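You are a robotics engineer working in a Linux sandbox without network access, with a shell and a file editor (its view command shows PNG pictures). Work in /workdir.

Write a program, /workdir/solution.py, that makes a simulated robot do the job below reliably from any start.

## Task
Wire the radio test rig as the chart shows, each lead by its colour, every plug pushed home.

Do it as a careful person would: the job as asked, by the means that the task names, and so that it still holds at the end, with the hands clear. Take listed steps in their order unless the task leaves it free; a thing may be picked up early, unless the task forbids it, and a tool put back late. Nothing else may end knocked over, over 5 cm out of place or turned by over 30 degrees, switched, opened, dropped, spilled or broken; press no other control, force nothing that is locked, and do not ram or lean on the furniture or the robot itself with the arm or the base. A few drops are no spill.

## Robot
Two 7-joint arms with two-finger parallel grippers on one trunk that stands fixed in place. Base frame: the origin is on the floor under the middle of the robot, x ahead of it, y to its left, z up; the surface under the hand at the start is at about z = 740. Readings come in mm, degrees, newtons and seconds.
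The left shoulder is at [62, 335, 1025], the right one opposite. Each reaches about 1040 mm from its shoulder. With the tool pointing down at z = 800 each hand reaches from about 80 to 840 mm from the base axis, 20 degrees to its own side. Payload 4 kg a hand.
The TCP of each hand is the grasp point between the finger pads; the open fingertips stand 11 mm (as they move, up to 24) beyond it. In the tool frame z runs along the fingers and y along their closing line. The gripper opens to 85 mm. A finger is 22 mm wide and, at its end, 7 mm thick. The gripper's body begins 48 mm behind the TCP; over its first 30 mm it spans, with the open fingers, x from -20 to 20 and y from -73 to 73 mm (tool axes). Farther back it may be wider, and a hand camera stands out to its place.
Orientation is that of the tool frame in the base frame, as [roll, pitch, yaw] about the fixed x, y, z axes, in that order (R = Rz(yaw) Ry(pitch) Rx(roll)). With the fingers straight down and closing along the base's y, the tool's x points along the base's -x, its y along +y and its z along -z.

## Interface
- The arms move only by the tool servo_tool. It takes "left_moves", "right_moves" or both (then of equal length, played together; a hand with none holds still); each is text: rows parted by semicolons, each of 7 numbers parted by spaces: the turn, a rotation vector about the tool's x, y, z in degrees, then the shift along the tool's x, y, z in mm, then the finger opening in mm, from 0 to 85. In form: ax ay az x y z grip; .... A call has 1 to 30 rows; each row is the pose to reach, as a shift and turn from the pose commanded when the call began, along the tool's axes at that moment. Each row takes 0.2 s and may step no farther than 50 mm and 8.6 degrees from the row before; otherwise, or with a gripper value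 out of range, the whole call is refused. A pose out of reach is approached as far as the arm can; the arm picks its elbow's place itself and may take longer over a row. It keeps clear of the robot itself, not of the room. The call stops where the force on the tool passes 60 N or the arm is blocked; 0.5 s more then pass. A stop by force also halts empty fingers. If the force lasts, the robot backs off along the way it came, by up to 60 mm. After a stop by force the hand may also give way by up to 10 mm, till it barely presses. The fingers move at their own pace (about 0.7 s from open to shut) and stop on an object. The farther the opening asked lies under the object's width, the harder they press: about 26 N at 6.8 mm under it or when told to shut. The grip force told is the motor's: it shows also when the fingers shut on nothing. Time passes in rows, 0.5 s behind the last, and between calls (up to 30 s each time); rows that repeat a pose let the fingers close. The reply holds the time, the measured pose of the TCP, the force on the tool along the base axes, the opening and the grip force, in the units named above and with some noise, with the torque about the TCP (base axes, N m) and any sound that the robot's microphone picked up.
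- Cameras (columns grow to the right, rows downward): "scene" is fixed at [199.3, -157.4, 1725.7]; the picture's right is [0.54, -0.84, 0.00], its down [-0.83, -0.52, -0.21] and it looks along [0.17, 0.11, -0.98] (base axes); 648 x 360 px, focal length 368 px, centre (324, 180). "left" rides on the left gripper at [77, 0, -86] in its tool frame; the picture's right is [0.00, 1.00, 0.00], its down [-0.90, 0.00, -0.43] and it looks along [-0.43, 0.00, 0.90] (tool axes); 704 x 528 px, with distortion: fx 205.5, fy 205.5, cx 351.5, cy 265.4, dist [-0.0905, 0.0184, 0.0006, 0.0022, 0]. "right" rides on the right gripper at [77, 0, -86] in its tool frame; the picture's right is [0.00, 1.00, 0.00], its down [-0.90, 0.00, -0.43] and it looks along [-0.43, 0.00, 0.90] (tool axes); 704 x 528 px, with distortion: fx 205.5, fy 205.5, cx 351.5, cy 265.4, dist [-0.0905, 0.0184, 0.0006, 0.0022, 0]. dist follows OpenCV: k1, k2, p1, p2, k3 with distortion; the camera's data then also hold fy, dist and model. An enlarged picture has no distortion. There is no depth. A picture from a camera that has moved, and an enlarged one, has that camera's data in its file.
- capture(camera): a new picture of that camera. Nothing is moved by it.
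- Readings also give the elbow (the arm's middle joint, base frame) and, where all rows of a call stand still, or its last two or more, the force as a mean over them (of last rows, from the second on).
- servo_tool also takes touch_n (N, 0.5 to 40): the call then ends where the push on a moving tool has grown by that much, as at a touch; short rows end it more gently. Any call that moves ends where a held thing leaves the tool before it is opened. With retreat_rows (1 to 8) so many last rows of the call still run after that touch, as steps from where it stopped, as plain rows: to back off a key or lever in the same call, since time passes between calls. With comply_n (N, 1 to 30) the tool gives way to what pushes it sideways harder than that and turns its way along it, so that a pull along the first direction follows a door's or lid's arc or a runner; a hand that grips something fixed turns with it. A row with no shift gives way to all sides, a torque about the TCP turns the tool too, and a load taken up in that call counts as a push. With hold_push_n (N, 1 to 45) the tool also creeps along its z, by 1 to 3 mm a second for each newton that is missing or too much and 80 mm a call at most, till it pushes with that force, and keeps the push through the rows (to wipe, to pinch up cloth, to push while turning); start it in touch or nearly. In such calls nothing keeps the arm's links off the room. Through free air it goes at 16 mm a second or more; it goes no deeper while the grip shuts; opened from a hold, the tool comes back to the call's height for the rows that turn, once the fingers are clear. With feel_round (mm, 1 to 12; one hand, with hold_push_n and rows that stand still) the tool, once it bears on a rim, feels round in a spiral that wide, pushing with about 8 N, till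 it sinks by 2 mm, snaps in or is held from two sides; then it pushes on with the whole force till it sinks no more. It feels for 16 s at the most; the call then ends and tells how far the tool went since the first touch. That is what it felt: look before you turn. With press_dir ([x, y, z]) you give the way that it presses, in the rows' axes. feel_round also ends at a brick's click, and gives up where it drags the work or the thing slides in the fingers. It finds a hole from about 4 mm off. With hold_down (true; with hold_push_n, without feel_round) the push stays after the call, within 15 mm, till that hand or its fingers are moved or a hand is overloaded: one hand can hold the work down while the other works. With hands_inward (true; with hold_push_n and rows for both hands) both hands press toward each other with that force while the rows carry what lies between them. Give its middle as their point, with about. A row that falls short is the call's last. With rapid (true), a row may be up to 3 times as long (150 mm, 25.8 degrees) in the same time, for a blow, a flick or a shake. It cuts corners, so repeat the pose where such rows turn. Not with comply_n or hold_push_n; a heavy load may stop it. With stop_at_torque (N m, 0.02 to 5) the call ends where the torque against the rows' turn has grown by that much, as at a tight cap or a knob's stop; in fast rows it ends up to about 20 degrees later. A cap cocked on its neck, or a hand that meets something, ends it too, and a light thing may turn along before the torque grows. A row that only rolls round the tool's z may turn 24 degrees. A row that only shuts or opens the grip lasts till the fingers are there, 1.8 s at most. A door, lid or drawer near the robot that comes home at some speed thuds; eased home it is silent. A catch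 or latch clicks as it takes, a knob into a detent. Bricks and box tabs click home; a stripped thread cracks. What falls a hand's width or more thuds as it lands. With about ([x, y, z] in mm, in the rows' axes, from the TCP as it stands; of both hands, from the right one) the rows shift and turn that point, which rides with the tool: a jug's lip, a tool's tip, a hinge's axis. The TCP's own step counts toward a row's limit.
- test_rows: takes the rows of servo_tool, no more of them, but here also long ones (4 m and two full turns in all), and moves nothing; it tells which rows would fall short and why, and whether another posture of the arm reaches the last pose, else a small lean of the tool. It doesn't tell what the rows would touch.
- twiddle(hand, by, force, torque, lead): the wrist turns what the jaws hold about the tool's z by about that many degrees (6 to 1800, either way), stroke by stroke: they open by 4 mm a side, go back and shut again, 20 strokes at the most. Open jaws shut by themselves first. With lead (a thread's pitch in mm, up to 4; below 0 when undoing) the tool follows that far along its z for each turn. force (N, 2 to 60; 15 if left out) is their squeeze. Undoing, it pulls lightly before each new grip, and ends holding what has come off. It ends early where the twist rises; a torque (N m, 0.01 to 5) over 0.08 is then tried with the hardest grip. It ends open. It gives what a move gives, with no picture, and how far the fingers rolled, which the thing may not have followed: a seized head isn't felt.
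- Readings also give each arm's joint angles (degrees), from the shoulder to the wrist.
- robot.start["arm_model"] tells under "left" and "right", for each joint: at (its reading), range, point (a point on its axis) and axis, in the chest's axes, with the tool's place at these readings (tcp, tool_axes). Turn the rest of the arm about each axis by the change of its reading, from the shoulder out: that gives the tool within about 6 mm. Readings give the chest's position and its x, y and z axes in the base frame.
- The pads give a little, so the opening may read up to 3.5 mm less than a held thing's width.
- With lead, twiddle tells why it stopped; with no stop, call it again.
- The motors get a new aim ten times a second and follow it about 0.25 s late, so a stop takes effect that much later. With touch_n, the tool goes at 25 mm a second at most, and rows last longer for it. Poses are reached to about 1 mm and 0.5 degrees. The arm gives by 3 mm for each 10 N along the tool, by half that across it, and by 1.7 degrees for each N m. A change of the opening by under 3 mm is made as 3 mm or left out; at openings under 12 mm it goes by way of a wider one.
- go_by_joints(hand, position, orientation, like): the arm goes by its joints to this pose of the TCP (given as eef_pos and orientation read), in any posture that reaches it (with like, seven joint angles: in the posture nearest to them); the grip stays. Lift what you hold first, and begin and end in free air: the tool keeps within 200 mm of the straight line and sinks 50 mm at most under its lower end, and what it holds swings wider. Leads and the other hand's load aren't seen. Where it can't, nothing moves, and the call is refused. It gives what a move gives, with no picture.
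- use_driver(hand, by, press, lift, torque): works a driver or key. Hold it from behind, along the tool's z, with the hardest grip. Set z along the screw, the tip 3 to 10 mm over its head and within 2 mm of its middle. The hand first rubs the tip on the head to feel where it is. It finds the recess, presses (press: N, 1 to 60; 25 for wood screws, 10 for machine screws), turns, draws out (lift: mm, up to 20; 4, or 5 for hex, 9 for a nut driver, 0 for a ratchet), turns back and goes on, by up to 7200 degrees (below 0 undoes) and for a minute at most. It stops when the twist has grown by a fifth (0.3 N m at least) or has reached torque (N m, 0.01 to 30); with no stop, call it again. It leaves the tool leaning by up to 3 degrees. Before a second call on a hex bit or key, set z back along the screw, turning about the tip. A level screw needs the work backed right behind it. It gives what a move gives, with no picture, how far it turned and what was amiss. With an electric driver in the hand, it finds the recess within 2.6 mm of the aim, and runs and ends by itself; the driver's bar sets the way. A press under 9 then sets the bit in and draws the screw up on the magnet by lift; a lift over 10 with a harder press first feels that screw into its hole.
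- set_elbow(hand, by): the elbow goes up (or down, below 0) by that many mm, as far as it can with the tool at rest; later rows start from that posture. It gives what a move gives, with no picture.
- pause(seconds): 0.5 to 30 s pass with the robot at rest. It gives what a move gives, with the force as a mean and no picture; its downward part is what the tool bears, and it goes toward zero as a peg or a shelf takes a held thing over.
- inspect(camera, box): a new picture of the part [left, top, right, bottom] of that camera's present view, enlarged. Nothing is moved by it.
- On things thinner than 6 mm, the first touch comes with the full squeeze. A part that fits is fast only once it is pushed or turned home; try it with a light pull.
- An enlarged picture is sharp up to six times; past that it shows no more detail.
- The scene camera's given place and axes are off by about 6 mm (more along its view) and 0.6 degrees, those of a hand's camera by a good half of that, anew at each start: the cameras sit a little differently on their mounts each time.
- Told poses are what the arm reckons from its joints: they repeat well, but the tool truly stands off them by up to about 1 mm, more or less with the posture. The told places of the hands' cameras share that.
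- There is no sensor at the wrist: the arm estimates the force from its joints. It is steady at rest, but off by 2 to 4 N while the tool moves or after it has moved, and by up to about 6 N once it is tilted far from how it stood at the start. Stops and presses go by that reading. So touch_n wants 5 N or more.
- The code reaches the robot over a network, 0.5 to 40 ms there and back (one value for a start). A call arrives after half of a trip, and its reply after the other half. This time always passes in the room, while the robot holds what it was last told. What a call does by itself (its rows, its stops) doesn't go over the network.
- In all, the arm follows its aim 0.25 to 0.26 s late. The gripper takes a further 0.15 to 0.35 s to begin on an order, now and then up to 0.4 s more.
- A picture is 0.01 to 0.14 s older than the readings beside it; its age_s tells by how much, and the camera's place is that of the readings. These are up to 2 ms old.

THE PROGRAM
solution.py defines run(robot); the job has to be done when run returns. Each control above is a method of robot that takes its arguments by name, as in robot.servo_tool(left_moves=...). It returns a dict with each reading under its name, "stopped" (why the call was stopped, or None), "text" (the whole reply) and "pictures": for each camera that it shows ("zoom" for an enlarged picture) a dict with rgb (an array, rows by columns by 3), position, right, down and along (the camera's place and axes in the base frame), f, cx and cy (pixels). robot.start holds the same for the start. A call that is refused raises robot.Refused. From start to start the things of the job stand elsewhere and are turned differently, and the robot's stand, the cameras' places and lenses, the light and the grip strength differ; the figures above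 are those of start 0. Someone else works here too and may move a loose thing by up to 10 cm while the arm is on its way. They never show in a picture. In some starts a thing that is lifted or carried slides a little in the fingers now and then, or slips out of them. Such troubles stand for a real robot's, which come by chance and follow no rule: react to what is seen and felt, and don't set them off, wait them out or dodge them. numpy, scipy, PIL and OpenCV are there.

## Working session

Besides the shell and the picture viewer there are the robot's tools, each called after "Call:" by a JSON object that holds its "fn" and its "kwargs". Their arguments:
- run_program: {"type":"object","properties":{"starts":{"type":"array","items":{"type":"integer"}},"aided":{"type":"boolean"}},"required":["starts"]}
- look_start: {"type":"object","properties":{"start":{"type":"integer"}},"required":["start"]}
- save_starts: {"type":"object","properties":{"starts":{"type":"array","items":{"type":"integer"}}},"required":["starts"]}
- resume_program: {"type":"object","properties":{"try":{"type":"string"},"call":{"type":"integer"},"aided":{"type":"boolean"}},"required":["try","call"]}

Start 0 reads:
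time_s: 0.0
left_eef_pos: [453.9, 75.0, 1027.5]
left_orientation: [-179.9, 0.0, -179.9]
left_wrist_force: [0.0, 0.0, 0.0]
left_moment: [0.0, 0.0, 0.0]
left_grip_width: 85.1
left_gripper_force: 0.2
left_joint angles: [16.5, 25.2, -25.2, 80.3, 10.7, 76.9, 137.9]
left_elbow: [231.1, 285.9, 1407.1]
right_eef_pos: [445.4, -311.5, 1099.4]
right_orientation: [179.9, 0.0, 179.9]
right_wrist_force: [0.0, 0.0, 0.0]
right_moment: [0.0, 0.0, 0.0]
right_grip_width: 85.1
right_gripper_force: 0.1
right_joint angles: [-43.3, 20.0, -65.0, 84.1, 18.1, 87.2, 158.7]
right_elbow: [155.1, -432.2, 1422.0]
chest position: [0.1, 0.1, 1024.8]
chest axes: [[1.0, 0.0, 0.0], [0.0, 1.0, 0.0], [0.0, 0.0, 1.0]]
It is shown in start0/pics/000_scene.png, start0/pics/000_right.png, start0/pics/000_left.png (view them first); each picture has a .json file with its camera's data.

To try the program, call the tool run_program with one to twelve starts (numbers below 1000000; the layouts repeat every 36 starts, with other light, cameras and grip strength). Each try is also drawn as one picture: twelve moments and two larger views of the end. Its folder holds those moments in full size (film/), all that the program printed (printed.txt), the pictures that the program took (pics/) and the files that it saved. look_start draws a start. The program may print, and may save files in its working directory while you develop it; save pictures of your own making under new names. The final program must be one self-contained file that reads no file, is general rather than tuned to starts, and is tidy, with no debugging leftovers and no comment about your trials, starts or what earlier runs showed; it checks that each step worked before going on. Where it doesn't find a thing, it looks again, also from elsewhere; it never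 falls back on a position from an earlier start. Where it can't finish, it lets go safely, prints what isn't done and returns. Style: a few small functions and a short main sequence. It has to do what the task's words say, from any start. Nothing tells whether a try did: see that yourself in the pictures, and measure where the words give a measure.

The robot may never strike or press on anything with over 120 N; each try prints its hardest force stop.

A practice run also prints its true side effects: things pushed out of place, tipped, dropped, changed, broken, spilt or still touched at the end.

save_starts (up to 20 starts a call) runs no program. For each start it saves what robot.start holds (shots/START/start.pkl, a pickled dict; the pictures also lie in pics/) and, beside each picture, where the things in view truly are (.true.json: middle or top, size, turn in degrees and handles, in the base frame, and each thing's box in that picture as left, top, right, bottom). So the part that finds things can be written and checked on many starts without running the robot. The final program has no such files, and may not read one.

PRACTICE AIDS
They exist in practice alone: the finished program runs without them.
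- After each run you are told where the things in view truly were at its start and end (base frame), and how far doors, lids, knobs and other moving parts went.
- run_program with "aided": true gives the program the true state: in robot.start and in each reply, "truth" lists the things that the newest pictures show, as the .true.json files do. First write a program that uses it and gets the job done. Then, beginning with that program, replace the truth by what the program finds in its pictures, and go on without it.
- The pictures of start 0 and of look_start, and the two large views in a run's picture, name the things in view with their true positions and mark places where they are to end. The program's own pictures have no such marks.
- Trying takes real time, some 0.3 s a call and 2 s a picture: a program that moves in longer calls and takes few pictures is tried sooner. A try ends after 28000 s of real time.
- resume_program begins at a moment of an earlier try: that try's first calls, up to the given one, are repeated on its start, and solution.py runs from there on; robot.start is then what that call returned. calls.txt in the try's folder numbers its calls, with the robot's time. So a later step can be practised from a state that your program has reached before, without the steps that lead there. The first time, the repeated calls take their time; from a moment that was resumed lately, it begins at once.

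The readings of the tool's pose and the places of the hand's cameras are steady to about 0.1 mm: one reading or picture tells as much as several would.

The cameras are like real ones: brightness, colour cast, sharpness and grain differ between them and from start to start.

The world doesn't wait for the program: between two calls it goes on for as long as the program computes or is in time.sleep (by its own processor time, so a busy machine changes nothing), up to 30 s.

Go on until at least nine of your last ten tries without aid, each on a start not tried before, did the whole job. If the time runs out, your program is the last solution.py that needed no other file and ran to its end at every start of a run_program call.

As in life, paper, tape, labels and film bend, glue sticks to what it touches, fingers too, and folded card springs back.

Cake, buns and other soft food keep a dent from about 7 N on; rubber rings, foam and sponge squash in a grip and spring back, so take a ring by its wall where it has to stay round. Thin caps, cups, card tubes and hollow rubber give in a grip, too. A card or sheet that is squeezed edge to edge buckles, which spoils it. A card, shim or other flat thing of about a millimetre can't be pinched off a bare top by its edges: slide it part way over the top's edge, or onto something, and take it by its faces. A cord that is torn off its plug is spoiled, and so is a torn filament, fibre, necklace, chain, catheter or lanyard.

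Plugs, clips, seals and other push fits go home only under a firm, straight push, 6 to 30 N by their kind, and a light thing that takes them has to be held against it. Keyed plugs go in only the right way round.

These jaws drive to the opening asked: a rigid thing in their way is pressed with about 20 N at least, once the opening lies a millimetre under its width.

```bash
cd /workdir; ls -laR . | head -50; cat start0/pics/*.json; nproc; free -g; python3 -V
```

```text
.:
total 16
drwxr-xr-x  4 agent agent 4096 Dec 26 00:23 .
drwxr-xr-x 22 root  root  4096 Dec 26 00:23 ..
drwxr-xr-x  2 agent agent 4096 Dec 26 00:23 pics
drwxr-xr-x  3 agent agent 4096 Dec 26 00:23 start0

./pics:
total 8
drwxr-xr-x 2 agent agent 4096 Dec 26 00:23 .
drwxr-xr-x 4 agent agent 4096 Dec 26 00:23 ..

./start0:
total 12
drwxr-xr-x 3 agent agent 4096 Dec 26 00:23 .
drwxr-xr-x 4 agent agent 4096 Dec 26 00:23 ..
drwxr-xr-x 2 agent agent 4096 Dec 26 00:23 pics

./start0/pics:
total 1376
drwxr-xr-x 2 agent agent   4096 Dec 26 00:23 .
drwxr-xr-x 3 agent agent   4096 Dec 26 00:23 ..
-rw-r--r-- 1 agent agent    268 Jan  1  1970 000_left.json
-rw-r--r-- 1 agent agent 531214 Jan  1  1970 000_left.png
-rw-r--r-- 1 agent agent    270 Jan  1  1970 000_right.json
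-rw-r--r-- 1 agent agent 481670 Jan  1  1970 000_right.png
-rw-r--r-- 1 agent agent    197 Jan  1  1970 000_scene.json
-rw-r--r-- 1 agent agent 370238 Jan  1  1970 000_scene.png
{"position": [376.3, 75.9, 1114.2], "right": [-0.0014, 1.0, -0.0], "down": [0.9033, 0.0013, 0.4289], "along": [0.4289, 0.0006, -0.9033], "f": 205.5, "cx": 351.5, "cy": 265.4, "fy": 205.5, "dist": [-0.0905, 0.0184, 0.0006, 0.0022, 0], "model": "radial", "age_s": 0.041}{"position": [367.9, -311.4, 1185.0], "right": [0.0014, 1.0, 0.0021], "down": [0.903, -0.0022, 0.4296], "along": [0.4296, 0.0012, -0.903], "f": 205.5, "cx": 351.5, "cy": 265.4, "fy": 205.5, "dist": [-0.0905, 0.0184, 0.0006, 0.0022, 0], "model": "radial", "age_s": 0.041}{"position": [199.3, -157.4, 1725.7], "right": [0.5358, -0.8443, 0.0], "down": [-0.8261, -0.5243, -0.2066], "along": [0.1744, 0.1107, -0.9784], "f": 368.0, "cx": 324.0, "cy": 180.0, "age_s": 0.053}2
               total        used        free      shared  buff/cache   available
Mem:               3           0           3           0           0           3
Swap:              0           0           0
Python 3.13.15
```

View /workdir/start0/pics/000_scene.png

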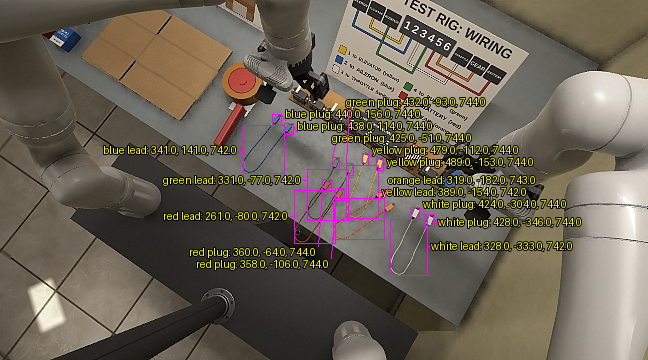

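View /workdir/start0/pics/000_right.png

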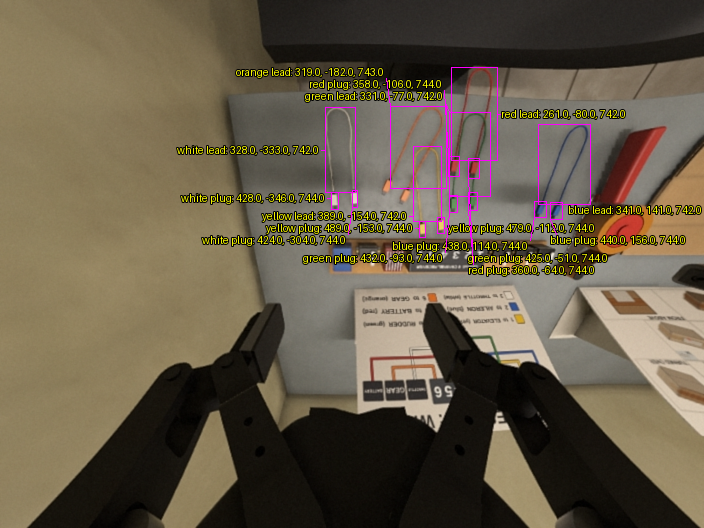

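View /workdir/start0/pics/000_left.png

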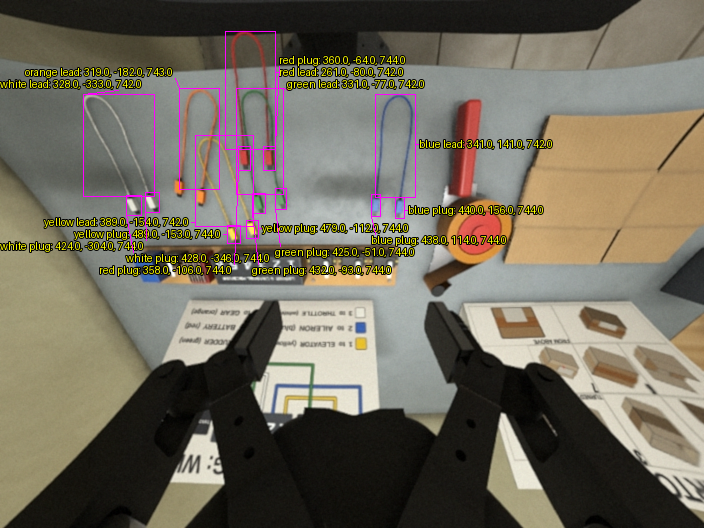

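Call:
{"fn": "save_starts", "kwargs": {"starts": [0,1,2,3,4,5,6,7,8,9,10,11,12,13,14,15,16,17]}}

```text
shots/0: start.pkl, pics/000_scene.true.json, pics/000_right.true.json, pics/000_left.true.json
shots/1: start.pkl, pics/000_scene.true.json, pics/000_right.true.json, pics/000_left.true.json
shots/2: start.pkl, pics/000_scene.true.json, pics/000_right.true.json, pics/000_left.true.json
shots/3: start.pkl, pics/000_scene.true.json, pics/000_right.true.json, pics/000_left.true.json
shots/4: start.pkl, pics/000_scene.true.json, pics/000_right.true.json, pics/000_left.true.json
shots/5: start.pkl, pics/000_scene.true.json, pics/000_right.true.json, pics/000_left.true.json
shots/6: start.pkl, pics/000_scene.true.json, pics/000_right.true.json, pics/000_left.true.json
shots/7: start.pkl, pics/000_scene.true.json, pics/000_right.true.json, pics/000_left.true.json
shots/8: start.pkl, pics/000_scene.true.json, pics/000_right.true.json, pics/000_left.true.json
shots/9: start.pkl, pics/000_scene.true.json, pics/000_right.true.json, pics/000_left.true.json
shots/10: start.pkl, pics/000_scene.true.json, pics/000_right.true.json, pics/000_left.true.json
shots/11: start.pkl, pics/000_scene.true.json, pics/000_right.true.json, pics/000_left.true.json
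shots/12: start.pkl, pics/000_scene.true.json, pics/000_right.true.json, pics/000_left.true.json
shots/13: start.pkl, pics/000_scene.true.json, pics/000_right.true.json, pics/000_left.true.json
shots/14: start.pkl, pics/000_scene.true.json, pics/000_right.true.json, pics/000_left.true.json
shots/15: start.pkl, pics/000_scene.true.json, pics/000_right.true.json, pics/000_left.true.json
shots/16: start.pkl, pics/000_scene.true.json, pics/000_right.true.json, pics/000_left.true.json
shots/17: start.pkl, pics/000_scene.true.json, pics/000_right.true.json, pics/000_left.true.json
```

Call:
{"fn": "save_starts", "kwargs": {"starts": [18,19,20,21,22,23,24,25,26,27,28,29,30,31,32,33,34,35]}}

```text
shots/18: start.pkl, pics/000_scene.true.json, pics/000_right.true.json, pics/000_left.true.json
shots/19: start.pkl, pics/000_scene.true.json, pics/000_right.true.json, pics/000_left.true.json
shots/20: start.pkl, pics/000_scene.true.json, pics/000_right.true.json, pics/000_left.true.json
shots/21: start.pkl, pics/000_scene.true.json, pics/000_right.true.json, pics/000_left.true.json
shots/22: start.pkl, pics/000_scene.true.json, pics/000_right.true.json, pics/000_left.true.json
shots/23: start.pkl, pics/000_scene.true.json, pics/000_right.true.json, pics/000_left.true.json
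shots/24: start.pkl, pics/000_scene.true.json, pics/000_right.true.json, pics/000_left.true.json
shots/25: start.pkl, pics/000_scene.true.json, pics/000_right.true.json, pics/000_left.true.json
shots/26: start.pkl, pics/000_scene.true.json, pics/000_right.true.json, pics/000_left.true.json
shots/27: start.pkl, pics/000_scene.true.json, pics/000_right.true.json, pics/000_left.true.json
shots/28: start.pkl, pics/000_scene.true.json, pics/000_right.true.json, pics/000_left.true.json
shots/29: start.pkl, pics/000_scene.true.json, pics/000_right.true.json, pics/000_left.true.json
shots/30: start.pkl, pics/000_scene.true.json, pics/000_right.true.json, pics/000_left.true.json
shots/31: start.pkl, pics/000_scene.true.json, pics/000_right.true.json, pics/000_left.true.json
shots/32: start.pkl, pics/000_scene.true.json, pics/000_right.true.json, pics/000_left.true.json
shots/33: start.pkl, pics/000_scene.true.json, pics/000_right.true.json, pics/000_left.true.json
shots/34: start.pkl, pics/000_scene.true.json, pics/000_right.true.json, pics/000_left.true.json
shots/35: start.pkl, pics/000_scene.true.json, pics/000_right.true.json, pics/000_left.true.json
```

```bash
cd /workdir; ls -la shots/0 shots/0/pics; cat shots/0/pics/000_scene.true.json; echo; python3 -c "
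import pickle
d=pickle.load(open('shots/0/start.pkl','rb'))
for k,v in d.items():
    if k=='pictures':
        for c,p in v.items(): print(c,{a:(b if a!='rgb' else b.shape) for a,b in p.items()})
    else: print(k,v)
"; pip list 2>/dev/null
```

```text
shots/0:
total 2880
drwxr-xr-x  3 agent agent    4096 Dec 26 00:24 .
drwxr-xr-x 38 agent agent    4096 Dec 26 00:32 ..
drwxr-xr-x  2 agent agent    4096 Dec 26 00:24 pics
-rw-r--r--  1 agent agent 2934973 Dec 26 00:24 start.pkl

shots/0/pics:
total 1380
drwxr-xr-x 2 agent agent   4096 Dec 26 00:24 .
drwxr-xr-x 3 agent agent   4096 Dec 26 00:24 ..
-rw-r--r-- 1 agent agent    268 Jan  1  1970 000_left.json
-rw-r--r-- 1 agent agent 534952 Jan  1  1970 000_left.png
-rw-r--r-- 1 agent agent   2969 Jan  1  1970 000_left.true.json
-rw-r--r-- 1 agent agent    270 Jan  1  1970 000_right.json
-rw-r--r-- 1 agent agent 480894 Jan  1  1970 000_right.png
-rw-r--r-- 1 agent agent   2974 Jan  1  1970 000_right.true.json
-rw-r--r-- 1 agent agent    197 Jan  1  1970 000_scene.json
-rw-r--r-- 1 agent agent 357521 Jan  1  1970 000_scene.png
-rw-r--r-- 1 agent agent   2975 Jan  1  1970 000_scene.true.json
{"time_s": 0.0, "things": [{"name": "yellow lead", "centre": [389.0, -154.0, 742.0], "corners": [[327.0, -150.0, 741.0], [333.0, -183.0, 741.0], [469.0, -158.0, 744.0], [460.0, -117.0, 744.0]], "top_z": 744.0, "box": [346, 165, 378, 218]}, {"name": "yellow plug", "centre": [479.0, -112.0, 744.0], "size": [12.0, 9.0, 30.0], "yaw": -77.0, "tilt": 90, "foot_top_z": [740.0, 749.0], "box": [362, 153, 368, 165]}, {"name": "yellow plug", "centre": [489.0, -153.0, 744.0], "size": [12.0, 9.0, 30.0], "yaw": -77.0, "tilt": 90, "foot_top_z": [740.0, 749.0], "box": [376, 157, 383, 170]}, {"name": "blue lead", "centre": [341.0, 141.0, 742.0], "corners":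 [[276.0, 131.0, 741.0], [418.0, 115.0, 744.0], [420.0, 157.0, 744.0], [277.0, 157.0, 741.0]], "top_z": 744.0, "box": [243, 125, 284, 173]}, {"name": "blue plug", "centre": [440.0, 156.0, 744.0], "size": [12.0, 9.0, 30.0], "yaw": -94.0, "tilt": 90, "foot_top_z": [740.0, 749.0], "box": [272, 114, 281, 125]}, {"name": "blue plug", "centre": [438.0, 114.0, 744.0], "size": [12.0, 9.0, 30.0], "yaw": -94.0, "tilt": 90, "foot_top_z": [740.0, 749.0], "box": [284, 123, 293, 134]}, {"name": "white lead", "centre": [328.0, -333.0, 742.0], "corners": [[265.0, -322.0, 741.0], [266.0, -353.0, 741.0], [408.0, -347.0, 744.0], [404.0, -306.0, 744.0]], "top_z": 744.0, "box": [390, 219, 427, 275]}, {"name": "white plug", "centre": [424.0, -304.0, 744.0], "size": [12.0, 9.0, 30.0], "yaw": -85.0, "tilt": 90, "foot_top_z": [740.0, 749.0], "box": [411, 207, 419, 219]}, {"name": "white plug", "centre": [428.0, -346.0, 744.0], "size": [12.0, 9.0, 30.0], "yaw": -85.0, "tilt": 90, "foot_top_z": [740.0, 749.0], "box": [425, 214, 434, 227]}, {"name": "green lead", "centre": [331.0, -77.0, 742.0], "corners": [[267.0, -64.0, 744.0], [267.0, -93.0, 742.0], [412.0, -96.0, 744.0], [405.0, -55.0, 744.0]], "top_z": 744.0, "box": [307, 169, 348, 220]}, {"name": "green plug", "centre": [425.0, -51.0, 744.0], "size": [12.0, 9.0, 30.0], "yaw": -80.0, "tilt": 90, "foot_top_z": [740.0, 749.0], "box": [332, 157, 339, 169]}, {"name": "green plug", "centre": [432.0, -93.0, 744.0], "size": [12.0, 9.0, 30.0], "yaw": -80.0, "tilt": 90, "foot_top_z": [740.0, 749.0], "box": [346, 163, 353, 175]}, {"name": "red lead", "centre": [261.0, -80.0, 742.0], "corners": [[198.0, -95.0, 740.0], [338.0, -105.0, 744.0], [340.0, -63.0, 744.0], [199.0, -64.0, 740.0]], "top_z": 744.0, "box": [294, 190, 335, 243]}, {"name": "red plug",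 "centre": [360.0, -64.0, 744.0], "size": [12.0, 9.0, 30.0], "yaw": -93.0, "tilt": 90, "foot_top_z": [740.0, 749.0], "box": [322, 179, 331, 191]}, {"name": "red plug", "centre": [358.0, -106.0, 744.0], "size": [12.0, 9.0, 30.0], "yaw": -93.0, "tilt": 90, "foot_top_z": [740.0, 749.0], "box": [335, 188, 344, 200]}, {"name": "orange lead", "centre": [319.0, -182.0, 743.0], "corners": [[257.0, -171.0, 741.0], [381.0, -232.0, 744.0], [399.0, -193.0, 745.0], [273.0, -142.0, 742.0]], "top_z": 745.0, "box": [333, 198, 384, 239]}]}
stopped None
text time_s: 0.0
left_eef_pos: [453.9, 75.0, 1027.5]
left_orientation: [-179.9, 0.0, -179.9]
left_wrist_force: [0.0, 0.0, 0.0]
left_moment: [0.0, 0.0, 0.0]
left_grip_width: 85.1
left_gripper_force: 0.2
left_joint angles: [16.5, 25.2, -25.2, 80.3, 10.7, 76.9, 137.9]
left_elbow: [231.1, 285.9, 1407.1]
right_eef_pos: [445.4, -311.5, 1099.4]
right_orientation: [179.9, 0.0, 179.9]
right_wrist_force: [0.0, 0.0, 0.0]
right_moment: [0.0, 0.0, 0.0]
right_grip_width: 85.1
right_gripper_force: 0.1
right_joint angles: [-43.3, 20.0, -65.0, 84.1, 18.1, 87.2, 158.7]
right_elbow: [155.1, -432.2, 1422.0]
chest position: [0.1, 0.1, 1024.8]
chest axes: [[1.0, 0.0, 0.0], [0.0, 1.0, 0.0], [0.0, 0.0, 1.0]]
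time_s 0.0
left_eef_pos [453.9, 75.0, 1027.5]
left_orientation [-179.9, 0.0, -179.9]
left_wrist_force [0.0, 0.0, 0.0]
left_moment [0.0, 0.0, 0.0]
left_grip_width 85.1
left_gripper_force 0.2
left_joint angles [16.5, 25.2, -25.2, 80.3, 10.7, 76.9, 137.9]
left_elbow [231.1, 285.9, 1407.1]
right_eef_pos [445.4, -311.5, 1099.4]
right_orientation [179.9, 0.0, 179.9]
right_wrist_force [0.0, 0.0, 0.0]
right_moment [0.0, 0.0, 0.0]
right_grip_width 85.1
right_gripper_force 0.1
right_joint angles [-43.3, 20.0, -65.0, 84.1, 18.1, 87.2, 158.7]
right_elbow [155.1, -432.2, 1422.0]
chest position [0.1, 0.1, 1024.8]
chest axes [[1.0, 0.0, 0.0], [0.0, 1.0, 0.0], [0.0, 0.0, 1.0]]
scene {'position': array([ 199.3, -157.4, 1725.7]), 'right': array([ 0.5358, -0.8443,  0.    ]), 'down': array([-0.8261, -0.5243, -0.2066]), 'along': array([ 0.1744,  0.1107, -0.9784]), 'f': 368.0, 'cx': 324.0, 'cy': 180.0, 'age_s': 0.053, 'rgb': (360, 648, 3)}
right {'position': array([ 367.9, -311.4, 1185. ]), 'right': array([0.0014, 1.    , 0.0021]), 'down': array([ 0.903 , -0.0022,  0.4296]), 'along': array([ 0.4296,  0.0012, -0.903 ]), 'f': 205.5, 'cx': 351.5, 'cy': 265.4, 'fy': 205.5, 'dist': array([-0.0905,  0.0184,  0.0006,  0.0022,  0.    ]), 'model': 'radial', 'age_s': 0.041, 'rgb': (528, 704, 3)}
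left {'position': array([ 376.3,   75.9, 1114.2]), 'right': array([-0.0014,  1.    , -0.    ]), 'down': array([0.9033, 0.0013, 0.4289]), 'along': array([ 4.289e-01,  6.000e-04, -9.033e-01]), 'f': 205.5, 'cx': 351.5, 'cy': 265.4, 'fy': 205.5, 'dist': array([-0.0905,  0.0184,  0.0006,  0.0022,  0.    ]), 'model': 'radial', 'age_s': 0.041, 'rgb': (528, 704, 3)}
arm_model {'left': {'at': [16.51, 25.16, -25.24, 80.25, 10.67, 76.93, 137.87], 'range': [[-175.0, 175.0], [-126.0, 126.0], [-175.0, 175.0], [2.0, 145.0], [-175.0, 175.0], [-117.0, 117.0], [-175.0, 175.0]], 'point': [[60.0, 330.0, -128.4], [61.5, 335.2, 0.0], [149.1, 315.8, 190.4], [230.9, 285.6, 382.0], [377.6, 144.7, 336.1], [454.1, 75.5, 312.2], [453.9, 75.2, 144.7]], 'axis': [[0.0, 0.0, -1.0], [0.2842, 0.9588, 0.0], [0.4076, -0.1208, 0.9051], [0.627, 0.7576, -0.1813], [0.7233, -0.6526, -0.2258], [0.6698, 0.7426, -0.0009], [-0.0003, -0.0009, -1.0]], 'slides': [False, False, False, False, False, False, False], 'tcp': [453.9, 75.1, 2.7], 'tool_axes': [[-1.0, -0.0015, 0.0003], [-0.0015, 1.0, -0.0009], [-0.0003, -0.0009, -1.0]]}, 'right': {'at': [-43.29, 20.03, -65.03, 84.12, 18.06, 87.22, 158.71], 'range': [[-175.0, 175.0], [-126.0, 126.0], [-175.0, 175.0], [2.0, 145.0], [-175.0, 175.0], [-117.0, 117.0], [-175.0, 175.0]], 'point': [[60.0, -330.0, -128.4], [56.3, -333.9, 0.0], [104.4, -388.0, 197.7], [154.7, -431.7, 397.3], [346.7, -350.6, 389.3], [445.2, -312.1, 384.3], [445.3, -311.8, 216.8]], 'axis': [[0.0, 0.0, 1.0], [0.6857, 0.7278, 0.0], [-0.2493, 0.2349, -0.9395], [-0.3304, 0.8913, 0.3105], [-0.9311, -0.3617, 0.0476], [-0.3621, 0.9321, 0.0009], [-0.0004, -0.0012, 1.0]], 'slides': [False, False, False, False, False, False, False], 'tcp': [445.3, -311.6, 74.8], 'tool_axes': [[-1.0, 0.0011, -0.0004], [0.0011, 1.0,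 0.0012], [0.0004, 0.0012, -1.0]]}}
```

```bash
cd /workdir; mkdir -p v; cat > montage.py <<'E'
import sys, cv2, numpy as np
def montage(files, cols, out, scale=1.0, labels=None):
    ims=[cv2.imread(f) if isinstance(f,str) else f for f in files]
    ims=[cv2.resize(i,None,fx=scale,fy=scale,interpolation=cv2.INTER_CUBIC if scale>1 else cv2.INTER_AREA) for i in ims]
    h=max(i.shape[0] for i in ims); w=max(i.shape[1] for i in ims)
    rows=(len(ims)+cols-1)//cols
    M=np.zeros((rows*h,cols*w,3),np.uint8)
    for k,i in enumerate(ims):
        r,c=divmod(k,cols); M[r*h:r*h+i.shape[0],c*w:c*w+i.shape[1]]=i
        if labels: cv2.putText(M,str(labels[k]),(c*w+5,r*h+20),0,0.6,(0,255,255),2)
    cv2.imwrite(out,M)
E
python3 -c "
from montage import *
for j in range(3):
    r=range(j*12,j*12+12)
    montage([f'shots/{i}/pics/000_scene.png' for i in r],3,f'v/sc{j}.png',labels=list(r))
"
```

```text
(no output)
```

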